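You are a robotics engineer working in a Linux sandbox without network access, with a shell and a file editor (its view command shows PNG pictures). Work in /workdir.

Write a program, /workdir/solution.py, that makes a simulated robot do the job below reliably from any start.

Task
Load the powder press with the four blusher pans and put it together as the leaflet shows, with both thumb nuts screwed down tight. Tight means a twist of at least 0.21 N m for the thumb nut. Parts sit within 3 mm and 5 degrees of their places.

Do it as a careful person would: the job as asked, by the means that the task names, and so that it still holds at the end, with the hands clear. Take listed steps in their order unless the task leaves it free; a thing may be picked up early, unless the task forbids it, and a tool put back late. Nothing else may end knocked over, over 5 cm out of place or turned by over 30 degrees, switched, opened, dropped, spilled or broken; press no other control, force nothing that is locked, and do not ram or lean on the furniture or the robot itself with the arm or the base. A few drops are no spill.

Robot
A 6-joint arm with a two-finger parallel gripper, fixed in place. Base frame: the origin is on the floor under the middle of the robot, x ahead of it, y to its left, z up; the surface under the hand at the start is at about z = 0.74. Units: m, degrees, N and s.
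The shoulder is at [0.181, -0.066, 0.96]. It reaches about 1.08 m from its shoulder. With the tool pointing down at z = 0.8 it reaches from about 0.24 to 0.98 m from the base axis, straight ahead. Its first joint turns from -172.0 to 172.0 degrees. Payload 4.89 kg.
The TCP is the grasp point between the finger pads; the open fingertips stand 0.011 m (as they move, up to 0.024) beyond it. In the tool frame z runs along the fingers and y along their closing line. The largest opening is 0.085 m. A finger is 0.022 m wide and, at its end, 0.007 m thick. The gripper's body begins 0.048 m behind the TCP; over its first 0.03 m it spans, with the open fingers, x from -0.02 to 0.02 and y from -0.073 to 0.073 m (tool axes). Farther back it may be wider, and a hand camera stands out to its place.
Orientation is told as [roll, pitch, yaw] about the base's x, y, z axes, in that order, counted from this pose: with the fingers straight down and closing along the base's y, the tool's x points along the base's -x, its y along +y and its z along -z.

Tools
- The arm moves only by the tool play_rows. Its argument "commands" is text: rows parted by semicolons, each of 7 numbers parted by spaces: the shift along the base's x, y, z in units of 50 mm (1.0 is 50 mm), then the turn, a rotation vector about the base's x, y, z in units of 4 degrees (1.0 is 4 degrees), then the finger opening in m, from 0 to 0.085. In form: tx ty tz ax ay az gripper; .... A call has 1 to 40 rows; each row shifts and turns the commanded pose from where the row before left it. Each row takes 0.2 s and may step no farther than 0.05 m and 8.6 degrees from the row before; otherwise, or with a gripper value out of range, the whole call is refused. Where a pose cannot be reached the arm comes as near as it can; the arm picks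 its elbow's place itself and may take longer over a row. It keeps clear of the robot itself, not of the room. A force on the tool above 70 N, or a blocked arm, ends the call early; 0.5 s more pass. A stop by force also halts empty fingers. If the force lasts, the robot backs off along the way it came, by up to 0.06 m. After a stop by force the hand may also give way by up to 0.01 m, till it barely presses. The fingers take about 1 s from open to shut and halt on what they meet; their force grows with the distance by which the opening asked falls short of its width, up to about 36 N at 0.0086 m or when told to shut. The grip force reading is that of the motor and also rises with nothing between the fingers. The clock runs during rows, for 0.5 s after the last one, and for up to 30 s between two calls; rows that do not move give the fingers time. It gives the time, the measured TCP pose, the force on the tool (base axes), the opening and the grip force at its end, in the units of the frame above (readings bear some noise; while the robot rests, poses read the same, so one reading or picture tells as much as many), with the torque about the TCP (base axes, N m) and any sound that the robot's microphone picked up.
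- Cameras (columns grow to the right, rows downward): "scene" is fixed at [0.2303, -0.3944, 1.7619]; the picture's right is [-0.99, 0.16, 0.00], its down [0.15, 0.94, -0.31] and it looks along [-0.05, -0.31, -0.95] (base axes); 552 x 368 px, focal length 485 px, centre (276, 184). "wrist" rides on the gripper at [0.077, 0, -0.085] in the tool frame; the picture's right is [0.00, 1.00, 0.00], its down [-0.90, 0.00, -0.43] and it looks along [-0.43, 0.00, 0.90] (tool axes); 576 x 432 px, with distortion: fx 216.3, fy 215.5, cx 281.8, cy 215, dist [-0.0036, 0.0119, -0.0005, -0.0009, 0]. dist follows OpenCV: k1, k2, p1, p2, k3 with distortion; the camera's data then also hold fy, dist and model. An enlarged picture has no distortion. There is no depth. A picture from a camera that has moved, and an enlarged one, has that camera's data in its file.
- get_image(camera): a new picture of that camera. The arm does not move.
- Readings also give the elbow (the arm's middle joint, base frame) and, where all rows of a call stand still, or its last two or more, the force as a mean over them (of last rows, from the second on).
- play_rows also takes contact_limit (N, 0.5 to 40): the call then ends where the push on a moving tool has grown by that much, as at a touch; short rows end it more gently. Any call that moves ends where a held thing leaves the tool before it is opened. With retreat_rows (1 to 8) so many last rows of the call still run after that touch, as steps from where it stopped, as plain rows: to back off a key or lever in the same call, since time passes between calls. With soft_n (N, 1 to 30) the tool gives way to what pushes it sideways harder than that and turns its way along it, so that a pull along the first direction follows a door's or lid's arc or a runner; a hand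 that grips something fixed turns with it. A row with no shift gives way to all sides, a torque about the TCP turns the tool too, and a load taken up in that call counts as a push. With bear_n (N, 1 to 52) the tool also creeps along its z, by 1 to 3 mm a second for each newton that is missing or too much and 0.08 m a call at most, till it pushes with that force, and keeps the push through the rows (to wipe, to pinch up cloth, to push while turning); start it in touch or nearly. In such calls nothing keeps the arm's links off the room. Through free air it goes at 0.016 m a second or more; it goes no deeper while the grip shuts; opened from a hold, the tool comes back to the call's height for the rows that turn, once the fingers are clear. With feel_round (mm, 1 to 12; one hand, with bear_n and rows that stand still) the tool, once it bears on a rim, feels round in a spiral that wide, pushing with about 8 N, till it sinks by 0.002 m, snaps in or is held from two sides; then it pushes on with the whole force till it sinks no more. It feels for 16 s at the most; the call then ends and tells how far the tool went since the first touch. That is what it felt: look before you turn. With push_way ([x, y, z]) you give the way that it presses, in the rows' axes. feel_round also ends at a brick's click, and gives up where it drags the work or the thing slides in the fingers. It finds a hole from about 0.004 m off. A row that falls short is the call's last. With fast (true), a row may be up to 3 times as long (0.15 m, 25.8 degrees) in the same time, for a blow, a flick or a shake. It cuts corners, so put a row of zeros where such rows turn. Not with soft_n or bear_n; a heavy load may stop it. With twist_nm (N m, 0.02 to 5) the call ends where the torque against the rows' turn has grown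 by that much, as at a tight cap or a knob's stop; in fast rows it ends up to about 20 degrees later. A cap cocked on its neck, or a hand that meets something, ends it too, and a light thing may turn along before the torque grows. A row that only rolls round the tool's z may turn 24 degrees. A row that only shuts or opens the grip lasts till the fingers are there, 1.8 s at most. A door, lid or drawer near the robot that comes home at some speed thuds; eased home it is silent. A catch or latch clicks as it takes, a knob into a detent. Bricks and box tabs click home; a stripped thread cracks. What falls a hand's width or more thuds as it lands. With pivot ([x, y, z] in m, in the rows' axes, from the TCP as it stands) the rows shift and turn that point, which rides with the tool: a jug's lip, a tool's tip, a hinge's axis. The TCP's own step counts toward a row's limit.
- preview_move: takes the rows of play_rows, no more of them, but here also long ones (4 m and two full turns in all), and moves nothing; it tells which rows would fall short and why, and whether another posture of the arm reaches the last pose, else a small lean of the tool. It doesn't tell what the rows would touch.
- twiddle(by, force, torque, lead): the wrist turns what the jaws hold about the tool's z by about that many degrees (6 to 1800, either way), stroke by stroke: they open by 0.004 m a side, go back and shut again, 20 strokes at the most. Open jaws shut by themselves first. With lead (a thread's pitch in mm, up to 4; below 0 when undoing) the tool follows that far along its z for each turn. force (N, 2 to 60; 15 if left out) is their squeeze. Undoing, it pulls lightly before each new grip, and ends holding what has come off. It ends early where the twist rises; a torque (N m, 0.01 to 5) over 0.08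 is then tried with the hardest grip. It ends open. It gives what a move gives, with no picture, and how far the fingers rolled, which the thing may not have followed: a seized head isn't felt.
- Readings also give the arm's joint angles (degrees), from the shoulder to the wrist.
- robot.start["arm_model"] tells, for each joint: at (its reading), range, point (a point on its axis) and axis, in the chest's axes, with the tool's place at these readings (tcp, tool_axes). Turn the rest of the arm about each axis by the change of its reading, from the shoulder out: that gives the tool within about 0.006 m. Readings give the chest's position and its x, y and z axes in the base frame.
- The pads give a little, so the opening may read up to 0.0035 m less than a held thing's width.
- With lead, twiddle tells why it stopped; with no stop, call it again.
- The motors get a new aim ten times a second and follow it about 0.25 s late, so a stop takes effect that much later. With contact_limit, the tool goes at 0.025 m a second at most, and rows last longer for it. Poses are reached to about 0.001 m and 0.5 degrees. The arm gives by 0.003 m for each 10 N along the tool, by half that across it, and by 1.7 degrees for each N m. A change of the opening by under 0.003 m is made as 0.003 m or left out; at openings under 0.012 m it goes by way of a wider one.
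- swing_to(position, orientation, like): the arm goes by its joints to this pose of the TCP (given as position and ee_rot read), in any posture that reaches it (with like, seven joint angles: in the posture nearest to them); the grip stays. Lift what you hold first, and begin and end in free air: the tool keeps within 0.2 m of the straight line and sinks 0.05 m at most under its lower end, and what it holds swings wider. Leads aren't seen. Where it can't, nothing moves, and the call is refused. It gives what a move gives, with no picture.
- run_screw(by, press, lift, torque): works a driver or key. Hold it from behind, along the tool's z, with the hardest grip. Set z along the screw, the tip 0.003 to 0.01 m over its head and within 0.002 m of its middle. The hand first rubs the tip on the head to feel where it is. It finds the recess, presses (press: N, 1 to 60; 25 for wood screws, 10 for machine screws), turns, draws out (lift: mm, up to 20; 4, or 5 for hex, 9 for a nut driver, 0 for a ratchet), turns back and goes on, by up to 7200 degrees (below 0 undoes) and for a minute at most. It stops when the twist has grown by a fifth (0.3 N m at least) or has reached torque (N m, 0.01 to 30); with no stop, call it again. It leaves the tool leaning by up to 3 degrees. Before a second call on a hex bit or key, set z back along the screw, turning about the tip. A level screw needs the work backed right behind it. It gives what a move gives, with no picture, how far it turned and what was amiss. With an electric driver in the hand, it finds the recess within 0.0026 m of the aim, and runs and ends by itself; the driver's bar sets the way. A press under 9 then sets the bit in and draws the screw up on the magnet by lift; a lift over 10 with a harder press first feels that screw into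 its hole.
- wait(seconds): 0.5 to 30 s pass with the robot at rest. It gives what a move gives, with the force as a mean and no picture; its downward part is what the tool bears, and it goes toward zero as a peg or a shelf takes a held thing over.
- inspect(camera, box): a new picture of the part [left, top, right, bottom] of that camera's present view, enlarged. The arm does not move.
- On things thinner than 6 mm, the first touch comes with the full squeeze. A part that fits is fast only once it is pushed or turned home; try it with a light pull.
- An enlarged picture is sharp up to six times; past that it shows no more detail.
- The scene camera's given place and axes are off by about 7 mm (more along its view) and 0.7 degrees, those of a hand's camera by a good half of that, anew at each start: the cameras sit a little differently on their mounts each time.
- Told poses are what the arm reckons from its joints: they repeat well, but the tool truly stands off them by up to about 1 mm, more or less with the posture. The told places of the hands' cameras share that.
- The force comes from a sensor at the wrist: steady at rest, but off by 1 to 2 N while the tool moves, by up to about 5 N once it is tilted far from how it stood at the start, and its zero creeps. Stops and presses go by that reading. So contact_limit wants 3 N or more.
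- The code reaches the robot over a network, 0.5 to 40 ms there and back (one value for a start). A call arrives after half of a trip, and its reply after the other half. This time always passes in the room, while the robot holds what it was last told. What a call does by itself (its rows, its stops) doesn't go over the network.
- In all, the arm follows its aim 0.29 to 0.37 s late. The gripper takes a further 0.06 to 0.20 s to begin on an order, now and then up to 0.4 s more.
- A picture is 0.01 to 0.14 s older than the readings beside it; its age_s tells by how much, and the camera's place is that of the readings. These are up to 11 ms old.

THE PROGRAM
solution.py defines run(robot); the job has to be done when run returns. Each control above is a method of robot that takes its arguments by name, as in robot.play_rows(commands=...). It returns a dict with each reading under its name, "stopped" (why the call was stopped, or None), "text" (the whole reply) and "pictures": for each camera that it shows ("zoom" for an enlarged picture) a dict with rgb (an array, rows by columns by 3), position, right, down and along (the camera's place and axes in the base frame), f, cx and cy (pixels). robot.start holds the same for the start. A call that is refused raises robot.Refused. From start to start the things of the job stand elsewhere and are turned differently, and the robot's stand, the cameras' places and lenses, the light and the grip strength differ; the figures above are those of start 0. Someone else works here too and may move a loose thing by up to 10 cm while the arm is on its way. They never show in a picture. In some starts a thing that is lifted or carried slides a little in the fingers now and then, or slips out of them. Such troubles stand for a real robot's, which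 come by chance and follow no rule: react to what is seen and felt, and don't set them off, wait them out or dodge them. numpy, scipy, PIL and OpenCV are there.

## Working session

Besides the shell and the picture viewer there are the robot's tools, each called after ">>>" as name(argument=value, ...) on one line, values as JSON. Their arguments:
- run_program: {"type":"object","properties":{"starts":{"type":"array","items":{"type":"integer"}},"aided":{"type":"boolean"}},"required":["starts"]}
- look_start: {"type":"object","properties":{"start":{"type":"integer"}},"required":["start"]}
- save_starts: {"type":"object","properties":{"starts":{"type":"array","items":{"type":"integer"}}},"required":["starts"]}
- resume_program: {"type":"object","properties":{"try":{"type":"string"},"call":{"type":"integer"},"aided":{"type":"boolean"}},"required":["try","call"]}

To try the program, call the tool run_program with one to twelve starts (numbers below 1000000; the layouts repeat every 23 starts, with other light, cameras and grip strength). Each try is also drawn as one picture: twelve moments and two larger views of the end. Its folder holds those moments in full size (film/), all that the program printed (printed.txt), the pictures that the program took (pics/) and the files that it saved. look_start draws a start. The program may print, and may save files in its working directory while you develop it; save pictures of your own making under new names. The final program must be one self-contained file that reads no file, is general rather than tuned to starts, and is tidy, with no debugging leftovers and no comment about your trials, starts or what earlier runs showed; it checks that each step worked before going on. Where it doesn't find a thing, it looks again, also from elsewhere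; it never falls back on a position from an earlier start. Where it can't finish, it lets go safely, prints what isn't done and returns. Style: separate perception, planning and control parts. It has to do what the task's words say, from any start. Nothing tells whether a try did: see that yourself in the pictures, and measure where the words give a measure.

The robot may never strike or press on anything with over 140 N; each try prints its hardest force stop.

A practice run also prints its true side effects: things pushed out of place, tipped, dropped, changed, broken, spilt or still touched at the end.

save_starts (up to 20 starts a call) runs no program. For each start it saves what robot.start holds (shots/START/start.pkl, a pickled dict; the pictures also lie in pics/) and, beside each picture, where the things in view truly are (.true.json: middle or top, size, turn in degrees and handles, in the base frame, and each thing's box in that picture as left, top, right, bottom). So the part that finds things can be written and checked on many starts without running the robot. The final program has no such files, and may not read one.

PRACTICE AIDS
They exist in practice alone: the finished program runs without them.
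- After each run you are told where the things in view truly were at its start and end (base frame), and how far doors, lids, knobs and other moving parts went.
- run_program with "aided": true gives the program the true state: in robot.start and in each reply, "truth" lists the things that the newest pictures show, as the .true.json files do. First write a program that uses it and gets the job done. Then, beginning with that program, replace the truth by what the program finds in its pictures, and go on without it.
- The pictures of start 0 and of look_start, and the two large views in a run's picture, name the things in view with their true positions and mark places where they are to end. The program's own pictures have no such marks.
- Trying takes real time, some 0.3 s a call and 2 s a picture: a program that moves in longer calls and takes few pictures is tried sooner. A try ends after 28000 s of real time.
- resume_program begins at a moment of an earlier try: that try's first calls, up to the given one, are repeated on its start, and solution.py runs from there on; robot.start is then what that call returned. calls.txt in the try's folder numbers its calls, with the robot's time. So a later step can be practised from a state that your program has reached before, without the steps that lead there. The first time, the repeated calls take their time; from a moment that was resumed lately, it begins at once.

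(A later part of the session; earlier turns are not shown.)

```bash
cd /workdir && cat src/c_plan.py src/d_arm.py
```

```text
# ======================================================================== planning

def clearance(points, solids, enough=25.0):
    """The least distance between points and solids, counted up to `enough`."""
    least = enough
    for solid in solids:
        near = points[points[:, 2] < solid.pose.p[2] + abs(solid.pose.R[2]) @ solid.half + least]
        near = near[(abs(near - solid.pose.p) < abs(solid.pose.R) @ solid.half + least).all(1)]
        if len(near):
            least = min(least, solid.distance(near).min())
    return least


def hand_points(opening, load=()):
    """Points on the hand and on what it holds, in the tool frame."""
    return np.vstack([solid.surface(np.clip(solid.half.min() * 0.6, 4, 25)) for solid in hand_solids(opening)]
                     + [solid.surface(7) for solid in load])


def stance(p, yaw, tilt=0.0, roll=0.0):
    """A tool pose; a tilt above zero leans the tool about its closing line so that the camera rises."""
    return Pose(p, Rotation.from_euler('ZYX', (yaw, tilt, roll), degrees=True).as_matrix() @ TOOL_DOWN)


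def stance_angles(tool):
    return Rotation.from_matrix(tool.R @ TOOL_DOWN).as_euler('ZYX', degrees=True)


class Posture:
    """How the arm stands for a tool pose, from the arm's link lengths; `ease` is how far it is from its limits."""
    SHOULDER = np.array([60.0, 0.0, 960.0])
    UPPER_ARM, FOREARM, SIDE_STEP, WRIST_LINK, TOOL_LENGTH = 425.0, 392.2, 133.3, 99.7, 242.0
    # For each swing of the first joint, the least lean at which the upper arm stays clear of the robot's mast.
    MAST = np.array([(-150, 90), (-149, 52), (-128, 52), (-122, 48), (-116, 43), (-110, 33), (-107, 17),
                     (-105.5, -19), (30, -19), (118, 2), (119, 90)]).T

    def __init__(self, tool):
        wrist = tool.p - self.TOOL_LENGTH * tool.z - self.SHOULDER
        swing = np.arctan2(wrist[1], wrist[0]) - np.arcsin(min(self.SIDE_STEP / np.hypot(*wrist[:2]), 1))
        self.ahead, side, _ = rotation(UP * np.degrees(swing)).T
        link = unit(np.cross(tool.z, side))
        span = wrist - self.SIDE_STEP * side - self.WRIST_LINK * link
        length = np.linalg.norm(span)
        bend = np.arccos(min((self.UPPER_ARM ** 2 + length ** 2 - self.FOREARM ** 2)
                             / (2 * self.UPPER_ARM * length), 1))
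        self.swing, self.twist = np.degrees(swing), np.degrees(np.arctan2(link @ tool.y, -link @ tool.x))
        self.slack = self.UPPER_ARM + self.FOREARM - 6 - length
        self.headroom = np.degrees(np.arccos(span[2] / length) - bend) - np.interp(self.swing, *self.MAST)
        self.ease = min(self.slack / 2, self.headroom, 171 - abs(self.twist), 60 * (0.8 - link[2]))
        self.strained = abs(self.twist) > 162 or link[2] > 0.62
        self.axle = self.SHOULDER + span + np.outer(np.linspace(-10, 140, 6), side)


def within_reach(*tools):
    return all(Posture(tool).ease > 0 for tool in tools)


def forearm_is_clear(tools, obstacles):
    """Whether the joint at the end of the forearm, which sinks as the tool points outward, has room."""
    return clearance(np.vstack([Posture(tool).axle for tool in tools]), obstacles, 70.0) > 58


def between(start, goal, step, turn):
    """Poses from start (left out) to goal, turning the way that the last joint's range allows."""
    first, last = Posture(start), Posture(goal)
    angles = stance_angles(start)
    change = stance_angles(goal) - angles
    allowed = wrap(last.swing - first.swing) - (last.twist - first.twist)
    change[0] = allowed + wrap(change[0] - allowed)
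    count = int(max(np.linalg.norm(goal.p - start.p) / step, np.linalg.norm(change) / turn)) + 1
    return [stance(start.p + (goal.p - start.p) * k / count, *(angles + change * k / count))
            for k in range(1, count + 1)]


def along(path, step, turn):
    return [pose for start, goal in zip(path, path[1:]) for pose in between(start, goal, step, turn)]


def climb(pose, height, caution):
    """Stops from a pose up to a height that give way to the mast and to the end of reach.

    `caution` is the ease that the arm is to keep on the way up and at the top.
    """
    axis = Pose(Posture.SHOULDER)
    stops, last = [pose], None
    for _ in range(60):
        higher = pose.at_height(np.clip(height, pose.p[2], pose.p[2] + 12))
        posture, arrived = Posture(higher), pose.p[2] > height - 0.1
        if posture.headroom < caution[int(arrived)] and abs(posture.swing) > 60:
            move, pose = 'swing', axis.turned(-2 * UP * np.sign(posture.swing)) @ axis.inverse() @ pose
        elif posture.slack < 2 * caution[int(arrived)]:
            move, pose = 'draw in', pose.shifted(8 * unit((axis.p - pose.p) * (1, 1, 0)))
        elif not arrived:
            move, pose = 'rise', higher
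        else:
            break
        stops, last = stops[:len(stops) - (move == last)] + [pose], move
    return stops


TRAVEL_HEIGHT = 44.0    # over the table; clears any small part, also one that somebody has moved
CAUTIONS = ((0, 0), (0, 14), (7, 14), (18, 18))


def routes(scene, start, goal, body):
    """Clear ways from start to goal as lists of stops: low and straight ones first, then detours."""
    obstacles = scene.obstacles()
    least_ease = min(0, Posture(start).ease) - 0.5

    def room(poses):
        return clearance(np.vstack([pose.apply(body) for pose in poses]), obstacles, 12.0)

    def passable(path, wanted):
        poses = path[:1] + along(path, 14, 7)
        return (all(Posture(pose).ease > least_ease for pose in poses) and room(poses) > wanted
                and forearm_is_clear(poses, obstacles))

    tight = min(room([start]), room([goal])) - 1.5
    if apart(start.p, goal.p) < 30 and passable([start, goal], tight):
        yield [goal]
    lifts = [scene.table + TRAVEL_HEIGHT - (body @ end.R[2]).min() for end in (start, goal)]
    hubs = [scene.spot(*place) for place in ((0, 30), (100, -20), (-100, -20))]
    hubs += [end.p - 200 * Posture(end).ahead for end in (start, goal)]
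    for hub, caution in itertools.product([None, *hubs], CAUTIONS):
        for rise in range(0, 201, 40):
            up, down = (climb(end, lift + rise, caution) for end, lift in zip((start, goal), lifts))
            turn = [Pose(hub, end.R).at_height(max(lifts) + rise + 20) for end in (up[-1], down[-1]) if hub is not None]
            if passable([up[-1], *turn, down[-1]], 9) and passable(up, tight) and passable(down, tight):
                yield up[1:] + turn + down[::-1]
                break


def viewpoints(target, R, distance, slant=0.0):
    """Tool poses with the axes R from which the hand camera sees the target, first at the sideways slant asked."""
    for ahead, aside in ((0, slant), (13, slant), (25, slant), (-10, slant), (10, 25), (10, -25), (22, 35), (22, -35)):
        ray = R @ unit(np.array([-np.tan(np.radians(ahead)), np.tan(np.radians(aside)), 1.0]))
        yield Pose(target - distance * ray - R @ CAMERA_MOUNT.p, R)


@dataclass
class Grip:
    """A way to take a part."""
    tool: Pose
    width: float
    cost: float
    rest: np.ndarray = None     # how the part is to be set down first, if it can't go straight in
    opening: float = 0.0        # of the fingers as they come round the part
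    approach: float = 85.0      # of the fingers on the way there

    @property
    def hover(self):
        return self.tool.shifted(-50 * self.tool.z)


TILTS = (0, 4, 8, 12, 18, 24, 30, 40, 45, 50, 60, -4, -8, -12, -18, -24, -30, -35)
TIP_GAP = 1.8
FALLS_FLAT = 52.0   # the steepest lean from which a plate that is let go falls on its face


def level_frame(p, axis):
    """A frame whose x lies along the axis and whose y is level."""
    across = unit(np.cross(UP, axis))
    return Pose(p, np.array([axis, across, np.cross(axis, across)]).T)


def pinch(part, floor, frame, tilt, forward, height, width):
    """The tool pose with the fingertips at this place in the frame, or just clear of the floor if that is higher."""
    gap = (TIP_GAP if part.kind.height > 6 else 0.2) + FINGER_HALF * abs(np.sin(np.radians(tilt)))
    tip = stance((forward, 0, max(height, floor + gap - part.pose.p[2])), 0, tilt)
    return frame @ tip.shifted(-tip.z * finger_reach(width))


def plate_grips(part, floor):
    """Every way to take a plate or the base: square to its faces or, if it leans sideways, with level fingers."""
    kind, square = part.kind, part.pose if part.pose.z[2] > 0 else part.pose @ FLIP
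    level = level_frame(square.p, square.x)
    roll = heading((square.y @ level.R)[1:])
    sin, cos = abs(np.sin(np.radians(roll))), np.cos(np.radians(roll))
    rest = rotation((np.clip(roll, -FALLS_FLAT, FALLS_FLAT) - roll, 0, 0)) @ level.R.T @ part.pose.R
    ways = [(square, kind.height / 2 - kind.depth, kind.width)] if abs(roll) < 35 else []
    if abs(roll) > 4 and kind in RACKS:
        height = kind.width / 2 - kind.depth if abs(roll) > 75 else -abs(kind.width * sin - kind.height * cos) / 2 - 4
        ways.append((level, height, kind.width * cos + kind.height * sin))
    shifts = (0, -20, 20, -40, 40) + (-70, 70) * (kind in RACKS)
    for (frame, height, width), yaw, tilt, shift in itertools.product(ways, (0, 180), TILTS, shifts):
        if abs(tilt) <= 30:
            tool = pinch(part, floor, frame @ flat((0, 0, 0), yaw), tilt, shift, height, width)
            grip = Grip(tool, width, abs(tilt) / 4 + abs(shift) / 15)
            yield grip if frame is square and abs(shift) < 50 else replace(grip, cost=grip.cost + 10, rest=rest)


def round_grips(part, floor):
    """Every way to take a round part: to put it straight in, to stand it up, or to bring it to a better place."""
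    kind, pose = part.kind, part.pose
    if part.lying:
        frame, height, yaws = level_frame(pose.p, pose.z), -5, range(0, 360, 90)
    else:
        frame, yaws = pose if pose.z[2] > 0 else pose @ FLIP, range(0, 360, 15)
        height = kind.height / 2 - kind.depth if part.upright else -5

    def take(yaw, tilt, forward, cost, rest=None, width=kind.width):
        return Grip(pinch(part, floor, frame @ flat((0, 0, 0), yaw), tilt, forward, height, width), width, cost, rest)

    for yaw, tilt in itertools.product(yaws, TILTS):
        lean, side = abs(tilt), np.sign(tilt)
        forward = -4 * np.sin(np.radians(tilt))
        as_it_is = rotation(UP * -yaw) @ frame.R.T @ pose.R
        if part.upright:
            if lean <= (0 if kind is NUT else 12):
                yield take(yaw, tilt, 0, lean / 4)
            yield take(yaw, tilt, forward, 8 + lean / 4, as_it_is)
        else:
            lengthwise = part.lying and yaw % 180 != 0
            ends_up = side * np.cos(np.radians(yaw)) > 0 or kind.either_way or not part.lying
            if (tilt < -20 or tilt > 45) and ends_up and not lengthwise:
                length = (kind.height if part.lying else kind.width) / 2
                inset = max(TIP_GAP + FINGER_HALF * np.cos(np.radians(tilt)) - length, -1.0)
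                yield take(yaw, tilt, side * inset, abs(tilt - (64 if tilt > 0 else -30)) / 4,
                           rotation((0, -90 * side, 0)) @ as_it_is)
            if part.lying:
                yield take(yaw, tilt, forward, 20 + lean / 4, as_it_is, kind.height if lengthwise else kind.width)


def grips(scene, part, handy, without=()):
    """The ways to take a part that leave the hand room, best first; `handy` is the yaw preferred."""
    obstacles = scene.obstacles(without=[part, *without])
    options = []
    for grip in (round_grips if part.kind.round else plate_grips)(part, scene.ground(part.kind, part.pose.p)):
        if within_reach(grip.tool, grip.hover, grip.tool.shifted(UP * 25)):
            grip.cost += abs(wrap(stance_angles(grip.tool)[0] - handy)) / 120
            posture = Posture(grip.tool)
            grip.cost += max(0, 14 - posture.slack) / 10 + 10 * posture.strained
            options.append(grip)
    options.sort(key=lambda grip: grip.cost)
    for play, wanted in ((14, 4.0), (8, 1.5)):
        for grip in options:
            opening = min(grip.width + play, 85)
            body = grip.tool.apply(hand_points(opening))
            if clearance(body + UP * wanted, obstacles) > wanted and forearm_is_clear([grip.tool], obstacles):
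                roomy = clearance(grip.hover.apply(hand_points(85)), obstacles) > 6
                yield replace(grip, opening=opening, approach=85 if roomy else opening)


def shoves(scene, part):
    """Ways for shut fingers to slide a hemmed-in plate lengthwise to where it can be taken, the shortest first.

    Each gives the tool's first and last pose and the plate's new one. The plate may rub along what it leans on.
    """
    obstacles, body, pose = scene.obstacles(without=[part]), hand_points(0), part.pose
    shape, floor = part.solids()[0].surface(6) + 2 * UP, scene.ground(part.kind, pose.p)
    rubbing, top = min(clearance(shape, obstacles), 0) - 2, abs(pose.R[2, 1:]) @ part.kind.solids[0].half[1:]
    for distance, sign in itertools.product(range(30, 311, 20), (-1, 1)):
        way, end = sign * unit(pose.x * (1, 1, 0)), -sign * pose.x * part.kind.length / 2
        moved, steps = Part(part.kind, pose.shifted(way * distance)), np.outer(np.arange(0, distance + 11, 10), way)
        if (abs(scene.ground(part.kind, moved.pose.p) - floor) > 1
                or clearance(np.vstack([shape + step for step in steps[:-1]]), obstacles) < rubbing
                or not any(grips(scene, moved, 0, without=[part]))):
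            continue
        for tilt, height, turn, aside in itertools.product((0, -20, 20), (-4, top - 4), (90, -90), (0, 5, -5)):
            behind = flat(pose.p + end * (1, 1, 0) - 18 * way, heading(way) + turn)
            first = pinch(part, floor, behind, tilt, aside, end[2] + height, 0)
            last = first.shifted(steps[-1])
            if (within_reach(first, last, first.shifted(UP * 50)) and forearm_is_clear([first, last], obstacles)
                    and all(clearance(first.apply(body) + step + 1.5 * UP, obstacles) > 1.5 for step in steps)):
                yield first, last, moved.pose


def levelled(part, limit=4.0):
    """The part's pose without its tilt, if that is under the limit, as fits leave it on something that rests flat."""
    axis = part.pose.z
    level = unit(axis * (1, 1, 0)) if part.lying else UP * np.sign(axis[2])
    tilt = angle_between(axis, level)
    return part.pose.turned(unit(np.cross(axis, level)) * tilt) if tilt < limit else part.pose


def axis_change(a, b):
    """The angle between two parts' axes, whichever way these point."""
    return min(angle_between(a.z, b.z), angle_between(a.z, -b.z))


def follow_part(tool, before, part):
    """A tool pose planned for a part at `before`, carried along to where the part is now."""
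    old, new = (before.z, part.pose.z) if part.kind.round else (before.x, part.pose.x)
    turn = wrap(2 * (heading(new) - heading(old))) / 2 if part.lying or not part.kind.round else 0.0
    return flat(part.pose.p, turn) @ tool.shifted(-before.p)


def releases(scene, held, places, opening):
    """Tool poses that put the held part at one of the places and leave the hand room there."""
    body, obstacles = hand_points(opening), scene.obstacles()
    for place in places:
        tool = place @ held.pose.inverse()
        points = tool.apply(body)
        low = points[:, 2] < points[:, 2].min() + 10
        if (within_reach(tool, tool.shifted(UP * 40)) and not Posture(tool).strained
                and clearance(points[~low], obstacles) > 3 and clearance(points[low] + UP * 9, obstacles) > 1):
            yield tool


def seatings(press, held, centre):
    """The poses in which the held part may go to its seat, those with the camera over the press first."""
    seat = press.pose @ Pose(centre)
    flip = FLIP if held.pose.z[2] > 0 else Pose()
    askew = heading(flip.R @ held.pose.R[1]) - 90
    askew = askew if held.kind.round else 180 * round(askew / 180)
    inward = 0 if centre[0] >= 0 else 180
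    turns = (0, 180, 30, -30, 150, -150) if held.kind.round else (0, 180)
    return [seat @ flat((0, 0, 0), inward + turn - askew) @ flip for turn in turns]


def serves(scene, grip, part, centre):
    """Whether a part that is taken with this grip can go straight to its seat."""
    held = Part(part.kind, grip.tool.inverse() @ part.pose)
    return any(releases(scene, held, seatings(scene.press, held, centre), grip.width + 8))


def free_places(scene, kind, rest, near, yaws):
    """Level places with room for a part that is turned as `rest` says, the nearest first."""
    shape = np.vstack([solid.surface(6) for solid in kind.solids]) @ rest.T
    things = scene.holders() + scene.solids()
    spots = grid(np.arange(-150, 251, 20), np.arange(-30, 241, 15))
    for x, y in spots[np.argsort(np.linalg.norm(spots - near, axis=1))]:
        spot = scene.spot(x, y)
        centre = (*spot[:2], scene.ground(kind, spot) - shape[:, 2].min())
        for yaw in yaws:
            place = flat(centre, heading(scene.board.x) + yaw)
            points = place.apply(shape)
            margins = scene.margin(points)
            if (margins.min() > 4 or margins.max() < -14) and clearance(points, things) > 18:
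                yield place @ Pose(R=rest)


# ======================================================================== control

class Trouble(Exception):
    """A step went wrong."""


class OutOfReach(Trouble):
    """The arm could not follow a move."""


class NotFound(Trouble):
    """A part is nowhere to be seen."""


class Arm:
    """Moves the arm and takes pictures. `aim` tracks the pose that the rows have commanded so far."""

    def __init__(self, robot):
        self.robot, self.mount = robot, CAMERA_MOUNT
        self.held = None    # the part in the fingers, with its pose in the tool frame
        self.read(robot.start)
        self.aim, self.opening = self.pose, min(self.width, 85.0)

    def read(self, reply):
        turned = Rotation.from_euler('xyz', reply['ee_rot'], degrees=True).as_matrix()
        self.pose = Pose(1000 * np.array(reply['position']), turned @ TOOL_DOWN)
        self.width, self.joints = 1000 * reply['width'], reply['joint angles']
        self.stopped = reply.get('stopped')
        return reply

    def rows(self, poses):
        return [' '.join('%.5f' % v for v in (*(b.p - a.p) / 50, *rotation_vector(b.R @ a.R.T) / 4,
                                              self.opening / 1000))
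                for a, b in zip([self.aim, *poses], poses)]

    def reaches(self, path):
        """Whether the arm can follow the path without meeting its limits or itself."""
        fine = along([self.aim, *path], 45, 10)
        rows = self.rows(fine if len(fine) <= 40 else along([self.aim, *path], 120, 25))
        try:
            return 'every row is in reach' in self.robot.preview_move(commands=';'.join(rows))['text']
        except self.robot.Refused:
            return False

    def play(self, poses, **guards):
        """Run through the poses; returns whether the arm got to the last."""
        for first in range(0, len(poses), 40):
            part = poses[first:first + 40]
            reply = self.read(self.robot.play_rows(commands=';'.join(self.rows(part)), **guards))
            if self.stopped or 'out of reach' in reply['text']:
                self.aim = self.pose
                if 'left the tool' in reply['text']:
                    self.lose_grip()
                return False
            self.aim = part[-1]
        return True

    def lose_grip(self):
        self.held = None
        raise Trouble('the part slipped out of the fingers')

    def move(self, goal, step=45.0, rest=0):
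        """A straight move through free air."""
        if not self.play(between(self.aim, goal, step, 8.0) + [goal] * rest):
            raise Trouble('the arm was stopped: %s' % self.stopped) if self.stopped else OutOfReach('out of reach')
        error = self.pose.p - goal.p
        self.aim = goal.shifted(0.3 * error).turned(0.3 * rotation_vector(self.pose.R @ goal.R.T))

    @property
    def flipped(self):
        """Whether the shoulder or the wrist stands the other way round than the plans reckon with."""
        return abs(wrap(self.joints[0] - Posture(self.pose).swing)) > 10 or self.joints[5] < 0

    def swing(self, goal):
        """Go by the joints to a pose in free air, into the posture that the plans reckon with."""
        posture = Posture(goal)
        self.read(self.robot.swing_to(position=(goal.p / 1000).tolist(), orientation=stance_angles(goal)[::-1].tolist(),
                                      like=[float(posture.swing), 20, 0, 80, 100, 90, float(posture.twist)]))
        self.aim = self.pose

    def creep(self, goal, force, step=4.0):
        """A slow move that ends at a touch; returns whether it touched."""
        return not self.play(between(self.aim, goal, step, 1.0), contact_limit=force)

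    def fingers(self, opening):
        self.opening = float(np.clip(opening, 0, 85))
        self.play([self.aim] * 2)

    def let_go(self, opening, back):
        """Open the fingers and draw them out along their length."""
        self.held = None
        self.fingers(opening)
        with contextlib.suppress(OutOfReach):
            self.move(self.aim.shifted(-back * self.aim.z), step=15, rest=1)

    def twist(self, degrees, torque):
        """Screw what lies between the fingers; returns whether the torque was reached."""
        reply = self.read(self.robot.twiddle(by=degrees, force=15, torque=torque,
                                             lead=THREAD_PITCH * np.sign(degrees)))
        self.aim, self.opening, self.held = self.pose, self.width, None
        return 'rose to the torque' in reply['text']

    def picture(self, window):
        """An enlarged picture of a window of the hand camera's view."""
        picture = self.robot.inspect(camera='wrist', box=[int(edge) for edge in window])['pictures']['zoom']
        tool = Pose(self.pose.p, camera_axes(picture) @ CAMERA_MOUNT.R.T)
        view = View(picture, tool @ self.mount, [solid.placed(tool) for solid in hand_solids(self.width)[:-2]])
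        view.tool = tool
        return view

    def load(self):
        """The solids of the held part, in the tool frame."""
        return self.held.solids() if self.held else []

    def picture_of(self, points, margin):
        """A picture that is just wide enough for the points and a margin round them."""
        q = (self.pose @ self.mount).local(points)
        depth = np.maximum(q[:, 2:], 30.0)
        uv, spare = WRIST_CENTRE + WRIST_FOCAL * q[:, :2] / depth, WRIST_FOCAL * margin / depth
        low, high = np.clip((uv - spare).min(0), 0, WRIST_SIZE), np.clip((uv + spare).max(0), 0, WRIST_SIZE)
        half = np.maximum((high - low) / 2, 60)
        middle = np.clip((low + high) / 2, half, WRIST_SIZE - half)
        return self.picture((*(middle - half), *(middle + half)))

    def overview(self, window=None):
        """A picture from the fixed camera."""
        if window is None:
            picture = self.robot.get_image(camera='scene')['pictures']['scene']
        else:
            picture = self.robot.inspect(camera='scene', box=[int(edge) for edge in window])['pictures']['zoom']
        return View(picture, Pose(1000 * np.array(picture['position']), camera_axes(picture)))


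class Pilot:
    """Takes the hand across the bench by ways that are clear of everything known."""

    def __init__(self, arm, scene):
        self.arm, self.scene = arm, scene

    def route(self, goal, then=(), opening=None):
        """A clear way to the goal that the arm can follow, and go on from to further poses; or None."""
        body = hand_points(opening or self.arm.opening, self.arm.load())
        if within_reach(goal) and clearance(goal.apply(body), self.scene.obstacles()) > 3:
            for path in itertools.islice(routes(self.scene, self.arm.aim, goal, body), 6):
                if self.arm.reaches([*path, *then]):
                    return path
        return None

    def travel(self, goal, then=()):
        """Go to the goal if there is a way; returns whether the hand got there."""
        for _ in range(2):
            path = self.route(goal, then)
            if not path:
                break
            try:
                for stop in path:
                    self.arm.move(stop, rest=int(stop is path[-1]))
                return True
            except OutOfReach:
                continue
        return False

    def go(self, goals):
        """Go to the first of the goals that can be reached; returns whether there was one."""
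        return any(self.travel(goal) for goal in itertools.islice(filter(within_reach, goals), 30))

    def unflip(self):
        """Swing a flipped arm round, high over the bench and away from the leaflet."""
        for height, y, turn in itertools.product((340, 280), (120, 40), (-90, 0, 180)):
            goal = stance(self.scene.spot(0, y, height), heading(self.scene.board.x) + turn)
            if self.arm.flipped and within_reach(goal):
                with contextlib.suppress(self.arm.robot.Refused):
                    self.arm.swing(goal)
        if self.arm.flipped:
            raise Trouble('the arm could not be swung into its working posture')

    def rise(self, height):
        """Straight up, or as far as the arm reaches."""
        for share in (1.0, 0.6, 0.3):
            goal = self.arm.aim.shifted(UP * height * share)
            if Posture(goal).slack > -4 and self.arm.reaches([goal]):
                self.arm.move(goal, step=15)
                return
```

```bash
cd /workdir && sed -n 1,330p src/e_job.py
```

```text
BOARD_TOP_GUESS = 749.0
SURVEYS = (((-130, 20), (130, 20)), ((-250, 130), (200, 130)), ((-330, -40), (330, -10), (0, 220)))
CALIBRATION_TURNS = ((-90, 0, 0, 250), (-90, -15, 0, 190), (-50, 0, 18, 180), (0, 0, 0, 170), (0, 0, -18, 180),
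                     (0, 22, 0, 200), (60, 0, 0, 180), (-130, 0, -18, 180), (-180, 0, 0, 170), (-180, 15, 15, 200))


class Lookout:
    """Takes the cameras to where they are needed and keeps the scene up to date."""

    def __init__(self, arm, scene, pilot):
        self.arm, self.scene, self.pilot = arm, scene, pilot
        self.doubts = []    # parts that a survey showed and a close look didn't

    # ------------------------------------------------------------ the whole bench

    def get_bearings(self):
        """Find the board and the long parts, calibrate the hand camera, then find the small parts."""
        scene = self.scene
        self.find_bench()
        self.pilot.unflip()
        wide, close = self.survey_pictures(SURVEYS[0])
        heights = [Part(BOARD, scene.board.shifted(UP * dz)) for dz in range(-24, 25, 8)]
        scene.board = locate(heights, wide, 40, freedom(5, 8, 0, 1), tries=4).pose
        scene.leaflet = find_leaflet(scene, wide)
        self.note_long_parts(wide, close)
        plate = self.calibrate_camera()
        for view in wide + close:
            view.camera = view.tool @ self.arm.mount
        foot = plate.pose.p[2] - plate.kind.height / 2
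        board = Part(BOARD, scene.board.shifted(UP * (foot - scene.support(plate))))
        scene.board = max((locate([board], wide + close, reach, freedom(5, 0, 0, 1)) for reach in (12, 25, 45)),
                          key=lambda found: found.score).pose
        scene.leaflet = find_leaflet(scene, wide)
        scene.press = None
        self.note_long_parts(wide, close)
        self.note_small_parts(wide, close)

    def find_bench(self):
        """Find the board from the fixed camera, moving the arm out of its way if need be."""
        start = self.arm.aim
        for swing in (0, 30, -30):
            aside = flat((0, 0, 0), swing) @ start
            if swing and self.arm.reaches([aside]):
                self.arm.move(aside)
            board = find_board(self.arm.overview(), BOARD_TOP_GUESS)
            if board.score > SURE:
                self.scene.board = board.pose
                self.scene.leaflet = block(560, 316, 5).placed(board.pose @ LEAFLET_PLACE)
                return
        raise NotFound('the board was not found')

    def survey_pictures(self, places):
        """Whole and enlarged pictures of the bench from high over the given places."""
        wide, close = [], []
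        for x, y in places:
            if self.pilot.go(stance(self.scene.spot(x * share, y, height), heading(self.scene.board.x) - 90)
                             for share in (1, 0.7, 0.4, 0) for height in (330, 260)):
                self.open_wide()
                wide.append(self.arm.picture((0, 0, *WRIST_SIZE)))
                close += [self.arm.picture((u, v, u + 208, v + 156)) for u in (0, 184, 368) for v in (0, 130)]
        if not wide:
            raise Trouble('no place to look from was in reach')
        return wide, close

    def open_wide(self):
        """Get empty fingers out of the camera's way."""
        if self.arm.opening < 84 and not self.arm.held:
            self.arm.fingers(85)

    def calibrate_camera(self):
        """Look at a plate from all round to learn how the hand camera sits; returns that plate."""
        for attempt, kind in enumerate((GUIDE, NEST, GUIDE, BAR)):
            if attempt:
                self.note_long_parts(*self.survey_pictures(SURVEYS[0]))
            for plate in self.scene.loose(kind):
                views = []
                for yaw, tilt, roll, distance in CALIBRATION_TURNS:
                    axes = stance((0, 0, 0), heading(self.scene.board.x) + yaw, tilt, roll).R
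                    if self.pilot.go(viewpoints(plate.pose.p, axes, distance)):
                        views.append(self.arm.picture_of(plate.outline(), 14))
                found = calibrate(views, plate)
                if found:
                    self.arm.mount, plate.pose = found
                    return plate
        raise NotFound('no plate was seen well enough to calibrate the hand camera')

    def note_long_parts(self, wide, close):
        scene = self.scene
        plates = list(filter(None, (find_long_part(scene, kind, wide, close) for kind in RACKS if scene.needed(kind))))
        press = find_long_part(scene, scene.press.kind if scene.press else BASE, wide, close)
        if not scene.press:
            scene.press = press
        elif press and all(apart(press.pose.p, plate.pose.p) > 25 for plate in plates):
            known, shift = scene.press.pose, apart(press.pose.p, scene.press.pose.p)
            if shift < 200 and (shift > 5 or abs(press.pose.y @ known.x) > 0.07):
                scene.press.pose = press.pose.turned(UP * 180 * (press.pose.x @ known.x < 0))
        scene.parts = [scene.press, *plates] if scene.press else plates

    def note_small_parts(self, wide, close):
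        self.keep_surest(find_small_parts(self.scene, list(filter(self.scene.needed, SMALL_KINDS)), wide, close))

    def keep_surest(self, found):
        """Add as many of the parts to the scene as are still needed."""
        for part in found:
            if any(part.kind is other.kind and apart(part.pose.p, other.pose.p) < 15 for other in self.doubts):
                part.score /= 2
        for kind in SMALL_KINDS:
            self.scene.parts += [part for part in distinct(found) if part.kind is kind][:self.scene.needed(kind)]

    def search(self, kind):
        """Look the bench over again, from one place after another, until all parts of this kind show clearly."""
        def complete():
            clear = sum(part.score > (CLEAR if kind.round else SURE) for part in scene.loose(kind))
            return clear >= max(scene.needed(kind), 1)

        scene, wide, close, aboard = self.scene, [], [], []
        for places in SURVEYS:
            more = self.survey_pictures(places)
            wide, close = wide + more[0], close + more[1]
            self.note_long_parts(wide, close)
            self.note_small_parts(wide, close)
            if kind.round and not complete():
                scene.parts = [part for part in scene.parts if part.kind is not kind]
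                if places is SURVEYS[0]:
                    hosts = [part for part in scene.parts if not part.kind.round]
                    aboard = [part for host in hosts for part in self.search_on(host, kind)]
                self.keep_surest(find_small_parts(scene, [kind], wide, close) + aboard)
            if complete():
                return
        if not scene.loose(kind):
            raise NotFound('no %s was found' % kind.name)

    def search_on(self, host, kind):
        """The small parts of a kind that lie on the press or on a plate, or close beside it."""
        scene, views = self.scene, []
        for side in (-1, 1):
            turns = [stance((0, 0, 0), heading(host.pose.x) + swing).R for swing in (90 * side, 0, 180)]
            if self.pilot.go(goal for R in turns for goal in viewpoints(host.pose.p, R, 220, 20 * side)):
                views += [self.arm.picture_of(host.pose.apply(grid((0, end), (-45, 45), (0, 50))), 12)
                          for end in (-125, 125)]
        rows = [y for y in (0, -26, 26, -50, 50) if abs(y) < host.kind.width / 2 + 20]
        found = find_near(scene, [kind], host.pose.apply(grid(np.arange(-112, 113, 28), rows, [0])), views)
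        if host is scene.press and kind in (PAN, PUNCH):
            found += filter(None, (find_at_seat(scene, *step, views) for step in scene.to_do if step[0] is kind))
        return found

    # ------------------------------------------------------------ single parts

    def look_at(self, part, axes):
        """A close picture of a part, with the tool turned about as `axes` say; none if out of reach."""
        yaw = stance_angles(Pose(R=axes))[0]
        turns = [axes] + [stance((0, 0, 0), yaw + swing, tilt).R for tilt in (0, 25, 50) for swing in (0, 90, -90, 180)]
        distance = 165 if part.kind.round else 200
        if not self.pilot.go(goal for R in turns for goal in viewpoints(part.pose.p, R, distance)):
            return []
        self.open_wide()
        return [self.arm.picture_of(part.outline(), 24)]

    def refind(self, part, views, reach):
        """Update a loose part from close pictures; returns whether they show it."""
        screens = self.scene.solids(without=[part])
        found = refine(part, views, RESTING, screens)
        if part.kind.round:
            fresh = identify(self.scene, [part.kind], part.pose.p, views, reach, screens)
        else:
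            turns = [Part(part.kind, part.pose.turned(UP * yaw)) for yaw in (0, -3, 3)]
            fresh = locate(turns, views, reach, freedom(3, 2, 1.5, 2), screens)
        if fresh and fresh.score > found.score - 0.05:
            found = fresh
        if not looks_right(found, views, screens):
            return False
        part.pose, part.score = levelled(found, 4 if part.kind.round else 1.2), found.score
        return True

    def confirm(self, part, axes):
        """Find a part from close by, from further sides too if it shows poorly; returns the pictures."""
        views, shown = [], False
        for swing in (0, 90, -90):
            views += self.look_at(part, rotation(UP * swing) @ axes)
            shown = bool(views) and self.refind(part, views, 20)
            if shown and part.score > 0.55:
                break
        if views and (not shown or part.kind.round and part.score < CLEAR):
            self.doubts.append(part)
            raise Trouble('the %s is not where it was seen' % part.kind.name)
        return views

    def check_hand(self):
        """See how the held part sits in the fingers."""
        arm = self.arm
        if arm.width < arm.opening + 1:
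            arm.lose_grip()
        arm.held = find_in_hand(arm.held, arm.picture_of(arm.pose.apply(arm.held.outline()), 12)) or arm.held

    # ------------------------------------------------------------ the press

    def press_picture(self, middle=0.0, half=108.0):
        """A picture of a stretch of the press, with the held part counted as a screen."""
        press = self.scene.press
        stretch = np.clip((middle - half, middle + half), -108, 108)
        top = max(press.kind.marks[len(BASE.marks):, 2], default=8) + 15 if half < 100 else STUD_TIP + 12
        view = self.arm.picture_of(press.pose.apply(grid(stretch, (-36, 36), (0, top))), 10)
        view.screens += [solid.placed(view.tool) for solid in self.arm.load()]
        return view

    def press_in(self, views, turning=True, screens=()):
        """The pose of the press in the pictures; a picture of a short stretch can't tell its turn."""
        press = self.scene.press
        guesses = [Part(press.kind, press.pose.turned(UP * yaw)) for yaw in ((0, -2, 2) if turning else (0,))]
        found = locate(guesses, views, 8, freedom(2, 0.7, 0, turning), [*self.scene.solids(without=[press]), *screens])
        if found.score < SURE:
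            raise Trouble('the press is not where it was seen')
        return found.pose

    def refind_press(self):
        """Look from high up whether the press has been moved."""
        place = self.scene.board.local(self.scene.press.pose.p)[:2]
        self.note_long_parts(*self.survey_pictures([*SURVEYS[0], place]))

    def along_press(self):
        """The nearer of the two tool yaws that lie along the press."""
        yaw = heading(self.scene.press.pose.x)
        return yaw + 180 * (abs(wrap(stance_angles(self.arm.aim)[0] - yaw)) > 90)

    def inspect_seat(self, kind, centre):
        """Update the place of the press; returns the part that sits in a seat or hangs over it, or None."""
        scene, views = self.scene, []
        turns = [stance((0, 0, 0), self.along_press() + swing).R for swing in (0, 180, 90, -90)]
        if self.pilot.go(goal for R in turns for goal in viewpoints(scene.seat(centre).p, R, 190, 30)):
            self.open_wide()
            views.append(self.press_picture(centre[0], kind.length + 5))
        if self.pilot.go(goal for R in turns for goal in viewpoints(scene.press.pose.p + 35 * R[:, 0], R, 235, -24)):
            views.append(self.press_picture())
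            if kind.round:
                views.append(self.press_picture(centre[0], kind.length + 5))
        scene.press.pose = self.press_in(views, screens=Part(kind, scene.seat(centre)).solids())
        found = find_at_seat(scene, kind, centre, views)
        if found and is_seated(found, scene.seat(centre)):
            whole = Part(scene.press.kind.plus(kind, centre), scene.press.pose)
            scene.press.pose = refine(whole, views, freedom(2, 0.7, 0, 1)).pose
        return found


class Handler:
    """Takes parts, carries them and puts them down."""

    def __init__(self, arm, scene, pilot, lookout):
        self.arm, self.scene, self.pilot, self.lookout = arm, scene, pilot, lookout
        self.spare_places = itertools.cycle(SPARE_PLACES)

    def choose_grip(self, part, centre):
        """The best grip that the arm can reach and that lets the part go to its seat, if it has one; or None."""
        scene = self.scene
        handy = heading(scene.press.pose.x) + 180 * (centre[0] < 0) if centre else heading(scene.board.x)
        usable = (grip for grip in grips(scene, part, handy)
                  if not centre or grip.rest is not None or serves(scene, grip, part, centre))
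        for grip in itertools.islice(usable, 40):
            if self.pilot.route(grip.hover, [grip.tool, grip.tool.shifted(UP * 25)], grip.approach):
                return grip
        return None

    def line_up(self, part, centre):
        """Look at a part closely and bring the hand over it; returns the grip, set to where the part is."""
        grip = self.choose_grip(part, centre)
        axes = (grip.tool if grip else stance((0, 0, 0), heading(self.scene.board.x))).R
        views = self.lookout.confirm(part, axes)
        for _ in range(4):
            grip, planned = self.choose_grip(part, centre), part.pose
            if not grip:
                if part.kind not in RACKS or not self.shove(part):
                    break
                views = self.lookout.confirm(part, axes)
                continue
            if grip.approach < self.arm.opening:
                self.arm.fingers(grip.approach)
            if self.pilot.travel(grip.hover):
                latest = self.arm.picture_of(part.outline(), 14)
                shown = self.lookout.refind(part, views + [latest], 8)
                if not shown or refine(part, [latest], RESTING).score < SURE / 2:
                    raise Trouble('the %s is no longer where it was seen' % part.kind.name)
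                if apart(part.pose.p, planned.p) < 4 and axis_change(part.pose, planned) < 5:
                    return replace(grip, tool=follow_part(grip.tool, planned, part))
        raise Trouble('the arm finds no way to take the %s' % part.kind.name)

    def shove(self, part):
        """Slide a plate that the fingers can't get round to a freer place; returns whether there was a way to."""
        arm = self.arm
        arm.fingers(0)
        for first, last, moved in itertools.islice(shoves(self.scene, part), 12):
            if self.pilot.travel(first.shifted(UP * 50), [first, last]):
                if not arm.creep(first, 5):
                    arm.creep(last, 10)
                    part.pose = moved.shifted((arm.pose.p - last.p) * (1, 1, 0))
                    arm.move(arm.aim.shifted(5 * unit(first.p - last.p)))
                self.pilot.rise(50)
                return True
        return False

    def take(self, part, centre=None):
        """Grip a part and lift it; returns the grip."""
        arm, grip = self.arm, self.line_up(part, centre)
        arm.fingers(grip.opening)
        self.reach_in(grip.tool, part.kind)
        self.close_on(part, grip.width)
        self.scene.parts.remove(part)
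        self.pilot.rise(25)
        self.lookout.check_hand()
        return grip

    def close_on(self, part, width):
        """Shut the fingers on the part between them and check that they meet it at its width."""
        arm, opening = self.arm, self.arm.opening
        arm.fingers(width - part.kind.squeeze)
        if abs(arm.width - width + 1) > 3:
            arm.let_go(opening, 50)
            raise Trouble('the fingers missed the %s' % part.kind.name)
        hold = arm.pose.inverse() @ part.pose
        arm.held = Part(part.kind, hold.shifted((0, -hold.p[1], 0)))

    def reach_in(self, tool, kind):
        """Bring the open fingers round a part, feeling for anything in the way; thin parts want the exact depth."""
        arm = self.arm
        arm.move(tool.shifted(-(kind.depth + 16) * tool.z), step=20)
        for tries_left in (4, 3, 2, 1, 0):
            touched = arm.creep(tool, 5)
            miss = arm.pose.p - tool.p
            if touched and np.linalg.norm(miss) > 2.5:
                arm.let_go(arm.opening, 50)
```

```bash
cd /workdir && sed -n 330,640p src/e_job.py; cat dv.py
```

```text
                arm.let_go(arm.opening, 50)
                raise Trouble('something is in the way of the fingers at the %s' % kind.name)
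            if touched or kind.height > 6 or -0.7 < miss[2] < 0.3 or not tries_left:
                return
            arm.aim = arm.aim.shifted(0.3 * miss)
            arm.move(tool.shifted(-2.5 * tool.z))

    def carry(self, places, above):
        """Bring the held part `above` the first of the places that the arm can serve; returns that place."""
        served = ((place, tool) for place in places
                  for tool in releases(self.scene, self.arm.held, [place], self.arm.width + 8))
        for place, tool in itertools.islice(served, 40):
            if self.pilot.travel(tool.shifted(UP * above), [tool, tool.shifted(-30 * tool.z)]):
                self.lookout.check_hand()
                return place
        raise Trouble('the arm finds no way to put the %s down' % self.arm.held.kind.name)

    def set_down(self, rest, near=SPARE_PLACES[0], yaws=range(0, 360, 30)):
        """Put the held part on a free place of the bench; returns it as a part of the scene."""
        arm, kind, occupied = self.arm, self.arm.held.kind, []
        now = heading((arm.pose @ arm.held.pose).R @ rest.T[:, 0]) - heading(self.scene.board.x)
        yaws = sorted(yaws, key=lambda yaw: abs(wrap(yaw - now)))
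        while len(occupied) < 3:
            place = self.carry((place for place in free_places(self.scene, kind, rest, near, yaws)
                                if all(apart(place.p, other.p) > 60 for other in occupied)), 35)
            tool = place @ arm.held.pose.inverse()
            arm.move(tool.shifted(UP * 35))
            if not arm.creep(tool.shifted(UP * 6), 5):
                arm.creep(tool.shifted(-UP * 4), 5, step=2)
                part = Part(kind, (arm.pose @ arm.held.pose).at_height(place.p[2]), score=1.0)
                if not kind.round:
                    part.pose = flat(part.pose.p, heading(part.pose.x)).at_height(
                        self.scene.ground(kind, place.p) + kind.height / 2)
                arm.let_go(arm.width + 16, 50)
                self.scene.parts.append(part)
                return part
            self.pilot.rise(30)
            occupied.append(place)
        raise Trouble('no free place was found for the %s' % kind.name)

    def free_hand(self):
        """Put down whatever is held, the way it is turned now, and draw back."""
        self.pilot.rise(30)
        if self.arm.held:
            self.lookout.check_hand()
            part = Part(self.arm.held.kind, self.arm.pose @ self.arm.held.pose)
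            self.set_down(levelled(part, 90).R, next(self.spare_places))

    def let_down_here(self):
        """The last resort: lower what is held until it rests on something, and let go of it there."""
        arm = self.arm
        if arm.held:
            arm.creep(arm.aim.at_height(self.scene.table), 5)
            arm.let_go(arm.width + 12, 50)


# ======================================================================== the job

SNUG, TIGHT = 0.3, 0.42     # N m; both lie over the 0.21 that is asked for
NUT_ON_THREAD = 7.3         # how far over its seat a nut meets the thread
NUDGES = ((0, 0), (0, 0), (0, 0), (0.7, 0), (-0.7, 0), (0, 0.7), (0, -0.7), (0, 0))


class Job:
    """The leaflet's steps, each one checked and, after a trouble, taken up again."""

    def __init__(self, robot):
        self.arm, self.scene = Arm(robot), Scene()
        self.pilot = Pilot(self.arm, self.scene)
        self.lookout = Lookout(self.arm, self.scene, self.pilot)
        self.handler = Handler(self.arm, self.scene, self.pilot, self.lookout)

    def do(self):
        self.persist(lambda again: self.lookout.get_bearings())
        self.persist(self.steady_base)
        while self.scene.to_do:
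            self.persist(self.fit_next)
        self.persist(self.check_nuts)

    def persist(self, step):
        """Do a step; after a trouble free the hand and do it again, telling it so."""
        for attempt in range(8):
            try:
                if attempt:
                    self.handler.free_hand()
                return step(attempt > 0)
            except Trouble as trouble:
                if isinstance(trouble, NotFound) and attempt > 1 or attempt == 7:
                    raise

    def leave(self):
        """End with empty fingers, high over the bench."""
        for free_hand in (self.handler.free_hand, self.handler.let_down_here):
            with contextlib.suppress(Trouble):
                free_hand()
        if self.scene.board:
            yaws = stance_angles(self.arm.aim)[0], heading(self.scene.board.x)
            with contextlib.suppress(Trouble):
                self.pilot.go(stance(self.scene.spot(0, y, 250), yaw) for y in (60, 0, 120) for yaw in yaws)

    # ------------------------------------------------------------ the base

    def steady_base(self, again):
        """Move the base to a free level place if a stud stands beyond the board's edge."""
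        scene = self.scene
        if again or not scene.press:
            scene.press = None
            self.lookout.search(BASE)
        for _ in range(3):
            self.lookout.confirm(scene.press, stance((0, 0, 0), heading(scene.press.pose.x) + 90).R)
            margins = scene.margin(scene.press.pose.apply(grid(STUDS, (-15, 15), [0])))
            if angle_between(scene.press.pose.z, UP) < 2 and (margins.min() > 0 or margins.max() < -20):
                scene.press.pose = levelled(scene.press)
                self.lookout.inspect_seat(*STEPS[0])
                return
            self.handler.take(scene.press)
            scene.press = self.handler.set_down(EYE, WORK_PLACE, (0, 180, 15, -15, 165, 195))
        raise Trouble('the press base could not be set level')

    # ------------------------------------------------------------ one step of the leaflet

    def fit_next(self, again):
        kind, centre = self.scene.to_do[0]
        if again:
            self.lookout.refind_press()
            if any([self.finish(*step) for step in list(self.scene.to_do) if step[0] is kind]):
                self.scene.parts = [self.scene.press]
                if self.scene.to_do:
                    self.lookout.search(self.scene.to_do[0][0])
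                return
        if again or not self.scene.loose(kind):
            self.lookout.search(kind)
        self.fetch(kind, centre)
        if kind.round:
            self.insert(centre)
        else:
            self.bring_plate(centre)
            self.lower_plate(centre)
        if kind is NUT:
            self.screw_down(centre)
        self.arm.let_go(max(self.arm.opening, self.arm.width + 9), 45 if kind.round else 70)
        if not self.finish(kind, centre, tightened=True):
            raise Trouble('the %s is not in its seat' % kind.name)

    def fetch(self, kind, centre):
        """Get a part of this kind into the fingers, held so that it can go to its seat."""
        press = self.scene.press.pose
        part = min(self.scene.loose(kind), key=lambda part: (part.score < CLEAR, apart(part.pose.p, press.p)))
        for _ in range(5):
            grip = self.handler.take(part, centre)
            if grip.rest is None:
                return
            part = self.handler.set_down(grip.rest)
        raise Trouble('the %s could not be stood up' % kind.name)

    def insert(self, centre):
        """Lower the held round part until it is in its seat, or so far that it can only slide into it."""
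        arm, scene, kind = self.arm, self.scene, self.arm.held.kind
        entry = entry_height(kind, centre)
        for attempt, nudge in enumerate(NUDGES):
            place = self.handler.carry(seatings(scene.press, arm.held, centre), entry + 14)
            seen = self.lookout.press_in([self.lookout.press_picture(centre[0], kind.length + 10)], turning=False)
            tool = place.shifted(seen.p - scene.press.pose.p + (*nudge, 0)) @ arm.held.pose.inverse()
            floor = seen.p[2] + centre[2] + (1.75 if kind is PAN else -kind.height / 2)
            early = max(NUT_ON_THREAD * (kind is NUT), floor - tool.apply(hand_points(arm.width))[:, 2].min())
            arm.move(tool.shifted(UP * (entry + 5)))
            arm.creep(tool.shifted(UP * (early - 2.5)), 4 if kind in (PAN, NUT) else 7)
            miss = arm.pose.p - tool.p
            if miss[2] < early + 1.5 and (kind is not PAN or np.hypot(*miss[:2]) < 0.6 or attempt > 2):
                return
            arm.move(arm.aim.at_height(tool.p[2] + entry + 14), step=10, rest=1)
            self.lookout.check_hand()
        raise Trouble('the %s would not go in' % kind.name)

    def plate_seatings(self, centre):
        """The two ways for the held plate to lie in its seat, the nearer first."""
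        now = self.arm.pose @ self.arm.held.pose
        return sorted(seatings(self.scene.press, self.arm.held, centre), key=lambda place: -place.x @ now.x)

    def bring_plate(self, centre):
        """Hold the plate over the studs. As it hides the press there, check from beside it that this hasn't moved."""
        arm, press = self.arm, self.scene.press
        above = entry_height(arm.held.kind, centre) + 14
        beside = sorted((press.pose.y * side + UP * (above + 10) for side in (-65, 65)),
                        key=lambda shift: apart(press.pose.p + shift, arm.pose.p))
        if self.pilot.go(place.shifted(shift) @ arm.held.pose.inverse()
                         for place in self.plate_seatings(centre) for shift in beside):
            seen = self.lookout.press_in([self.lookout.press_picture()])
            if apart(seen.p, press.pose.p) > 2 or angle_between(seen.x, press.pose.x) > 1.2:
                press.pose = seen
        self.handler.carry(self.plate_seatings(centre), above)

    def lower_plate(self, centre):
        """Lower the held plate past the tips and the shoulders of the studs.

        An end that catches on such a ledge turns the plate in the fingers too easily to be felt,
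        so the camera checks it just below each, before it can wedge.
        """
        arm, kind, place = self.arm, self.arm.held.kind, self.plate_seatings(centre)[0]
        tips, shoulders = entry_height(kind, centre), STUD_STEP + kind.height / 2 - centre[2]

        def higher_end():
            return (arm.pose @ arm.held.pose).apply(grid(STUDS, [0], [0]))[:, 2].max() - place.p[2]

        for ledge in (tips, shoulders) if higher_end() > tips - 5 else (shoulders,):
            for nudge in NUDGES:
                for height in (ledge + 3, max(ledge - 5, 0)):
                    arm.creep(place.shifted((*nudge, height)) @ arm.held.pose.inverse(), 8)
                    self.lookout.check_hand()
                if higher_end() < height + 2.5:
                    break
            else:
                raise Trouble('the %s would not go over the studs' % kind.name)
        tool = place @ arm.held.pose.inverse()
        arm.creep(tool.shifted(UP * min(height, 6)), 8)
        arm.creep(tool.shifted(-UP * 1.5), 4, step=1.2)

    def finish(self, kind, centre, tightened=False):
        """Look at a seat and help home a part that hangs over it; returns whether the step is done."""
        for attempt in range(4):
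            part = self.lookout.inspect_seat(kind, centre)
            if not part or kind in (PAN, PUNCH) and not is_in_line(part, self.scene.seat(centre)):
                return False
            if is_seated(part, self.scene.seat(centre)) and (tightened or kind is not NUT):
                self.scene.tick_off(kind, centre)
                return True
            self.straddle(part, centre, 90 * (kind in (PAN, PUNCH, SLEEVE, WASHER) and attempt % 2))
            if kind is NUT:
                self.screw_down(centre)
                tightened = True
            elif kind.round:
                self.centre_and_lower(part, centre)
            else:
                self.handler.close_on(part, kind.width)
                self.lookout.check_hand()
                self.lower_plate(centre)
            self.arm.let_go(max(self.arm.opening, kind.width + 9), 50)
        return False

    def straddle(self, part, centre, swing=0):
        """Bring the open fingers down over a seat, round the part that sits or hangs there."""
        kind, opening = part.kind, part.kind.width + 12
        tips = max(part.pose.p[2] + kind.height / 2 - kind.depth, self.scene.ground(kind, part.pose.p) + 0.3)
        spot = self.scene.seat(centre).at_height(tips + finger_reach(kind.width)).p
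        self.arm.fingers(opening)
        for turn in (swing, swing + 180, 0, 180):
            tool = stance(spot, self.lookout.along_press() + turn)
            if (clearance(tool.apply(hand_points(opening)) + UP * 3, self.scene.obstacles()) > 1
                    and self.pilot.travel(tool.shifted(UP * 35), [tool])):
                self.arm.creep(tool, 6)
                return
        raise Trouble('the arm finds no way to the %s on the press' % kind.name)

    def centre_and_lower(self, part, centre):
        """Pinch the round part between the fingers over the middle of its seat and lower it."""
        self.arm.fingers(part.kind.width - 2)
        self.arm.creep(self.arm.aim.shifted(UP * (self.scene.seat(centre).p[2] - part.pose.p[2])), 6)

    # ------------------------------------------------------------ the nuts

    def screw_down(self, centre):
        """Run the nut between the fingers down its stud, following it with the hand, and tighten it."""
        arm, yaw = self.arm, stance_angles(self.arm.pose)[0]
        for _ in range(12):
            snug = arm.twist(480, SNUG)
            seat = self.scene.seat(centre)
            arm.move(stance((*seat.p[:2], arm.pose.p[2]), yaw), rest=1)
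            nut = find_at_seat(self.scene, NUT, centre, [self.lookout.press_picture(centre[0], 30)])
            if not nut:
                raise Trouble('the thumb nut is not on its stud')
            gap = max(nut.pose.p[2] - seat.p[2], 0)
            arm.move(stance(seat.p + UP * (gap + NUT.height / 2 - NUT.depth + finger_reach(NUT.width)), yaw))
            if snug and gap < 2:
                if self.tighten():
                    return
            elif snug:
                arm.twist(-360, TIGHT)
        raise Trouble('the thumb nut would not tighten')

    def tighten(self):
        """Give the nut a last twist; weak fingers slide round it before the higher torque is reached."""
        return self.arm.twist(120, TIGHT) or self.arm.twist(120, SNUG)

    def check_nuts(self, again):
        """Try both nuts once more, now that the other one bears on the bar too."""
        for kind, centre in STEPS[-2:]:
            self.lookout.inspect_seat(kind, centre)
            self.straddle(Part(kind, self.scene.seat(centre)), centre)
            if not self.tighten():
                self.screw_down(centre)
            self.arm.let_go(self.arm.opening, 50)


def run(robot):
    job = Job(robot)
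    try:
        job.do()
        print('The press is put together and both thumb nuts are tight.')
    except (Trouble, robot.Refused) as trouble:
        left = [kind.name for kind, _ in job.scene.to_do] or ['the last check of the thumb nuts']
        print('Stopped: %s. Not done: %s.' % (trouble, ', '.join(left)))
    with contextlib.suppress(robot.Refused):
        job.leave()
# development helpers: load the sources, draw fits
import pickle, glob, sys, time
import numpy as np, cv2
np.set_printoptions(precision=2,suppress=True,linewidth=170)
for f in sorted(glob.glob('/workdir/src/[a-e]_*.py')): exec(compile(open(f).read(),f,'exec'),globals())
from mont import mont
def draw(view, parts, screens=(), k=1, text=''):
    im=cv2.resize(view.rgb.astype(np.uint8)[...,::-1],None,fx=k,fy=k,interpolation=cv2.INTER_CUBIC).copy()
    for p in parts:
        P,T=visible_edges(p,view,screens)
        for u,v in (view.project(P)+.5)*k-.5: cv2.circle(im,(int(round(u*8)),int(round(v*8))),8,(0,255,0),-1,cv2.LINE_AA,3)
    cv2.putText(im,text,(4,18),0,.55,(255,0,0),2)
    return im
def oldview(s,x0=np.load('/workdir/x0.npy')):
    c=s['c']; Rc=Rotation.from_matrix(np.array([c['right'],c['down'],c['along']]).T).as_matrix()
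    tool=Pose(s['p']*1000,s['R']); mount=Pose(CAMERA_MOUNT.p+x0[:3]*1000,CAMERA_MOUNT.R@rotation(np.degrees(x0[3:6])))
    v=View(c,tool@mount,[h.placed(tool) for h in hand_solids(s['w']*1000)[:7]]); v.tool=tool; return v
def marks_report(part,views,groups=None):
    # mean outward offset per ring / outline
    k=part.kind; m=k.marks; key=[]
    for view in views:
        P=part.pose.apply(m[:,:3]); T=m[:,3:]@part.pose.R.T; seen=view.sees(P,part.solids())
        if seen.sum()<6: continue
        N,o,w,_=edge_offsets(view,P[seen],T[seen],0.35)
        out=np.cross(T[seen],part.pose.z); s=(N*out).sum(1); up=N@part.pose.z
        key+=list(zip(np.nonzero(seen)[0],s,up,o,w))
    key=np.array(key); a=0
    for n in groups:
        sel=(key[:,0]>=a)&(key[:,0]<a+n); q=key[sel]
        if len(q)>5:
            sol=np.linalg.solve((q[:,1:3].T*q[:,4])@q[:,1:3]+np.eye(2)*.3,(q[:,1:3].T*q[:,4])@q[:,3])
            print('   mark',m[a,:3],'n',len(q),'w %.2f dr %.2f dz %.2f'%(q[:,4].mean(),*sol))
        a+=n
exec(open('/workdir/devkit.py').read().split('_log =')[0])
def load(run): return pickle.load(open(glob.glob(f'/workdir/runs/{run}/shots.pkl')[0],'rb'))
def mkview(s,mount=CAMERA_MOUNT):
    c=s['c']
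    if s['cam']=='scene': return View(c,Pose(1000*np.array(c['position']),camera_axes(c)))
    tool=Pose(s['p']*1000,camera_axes(c)@CAMERA_MOUNT.R.T)
    v=View(c,tool@mount,[h.placed(tool) for h in hand_solids(s['w']*1000)[:-2]]); v.tool=tool; return v
def truth_of(S):
    T=[]
    for s in S:
        for t in s['truth'] or []:
            if t['name'] in KINDS and not any(u['name']==t['name'] and apart(u['centre'],t['centre'])<.008 for u in T): T.append(t)
    return true_scene(T)
RUNS=['010_start0','010_start7']+['011_start%d'%i for i in (24,26,27,28,29,31,32,34)]
MOUNTS={k:Pose(*v) for k,v in pickle.load(open('/workdir/tmp/mounts.pkl','rb')).items()}
def mount_of(run): return Pose(*pickle.load(open(f'/workdir/runs/{run}/state.pkl','rb'))['mount'])
def shots(run,*ns):
    S=load(run); m=mount_of(run); return S,[mkview(s,m) for s in S if s['n'] in ns]
exec('def dump'+open('/workdir/drv4.py').read().split('def dump')[1].split('def listing')[0])
class J: pass
def states(run): return pickle.load(open(f'/workdir/runs/{run}/state.pkl','rb'))['states']
def scene_at(run,k):
    j=J(); j.arm=J(); j.scene=Scene(); restore(j,states(run)[k][1]); return j.scene
```

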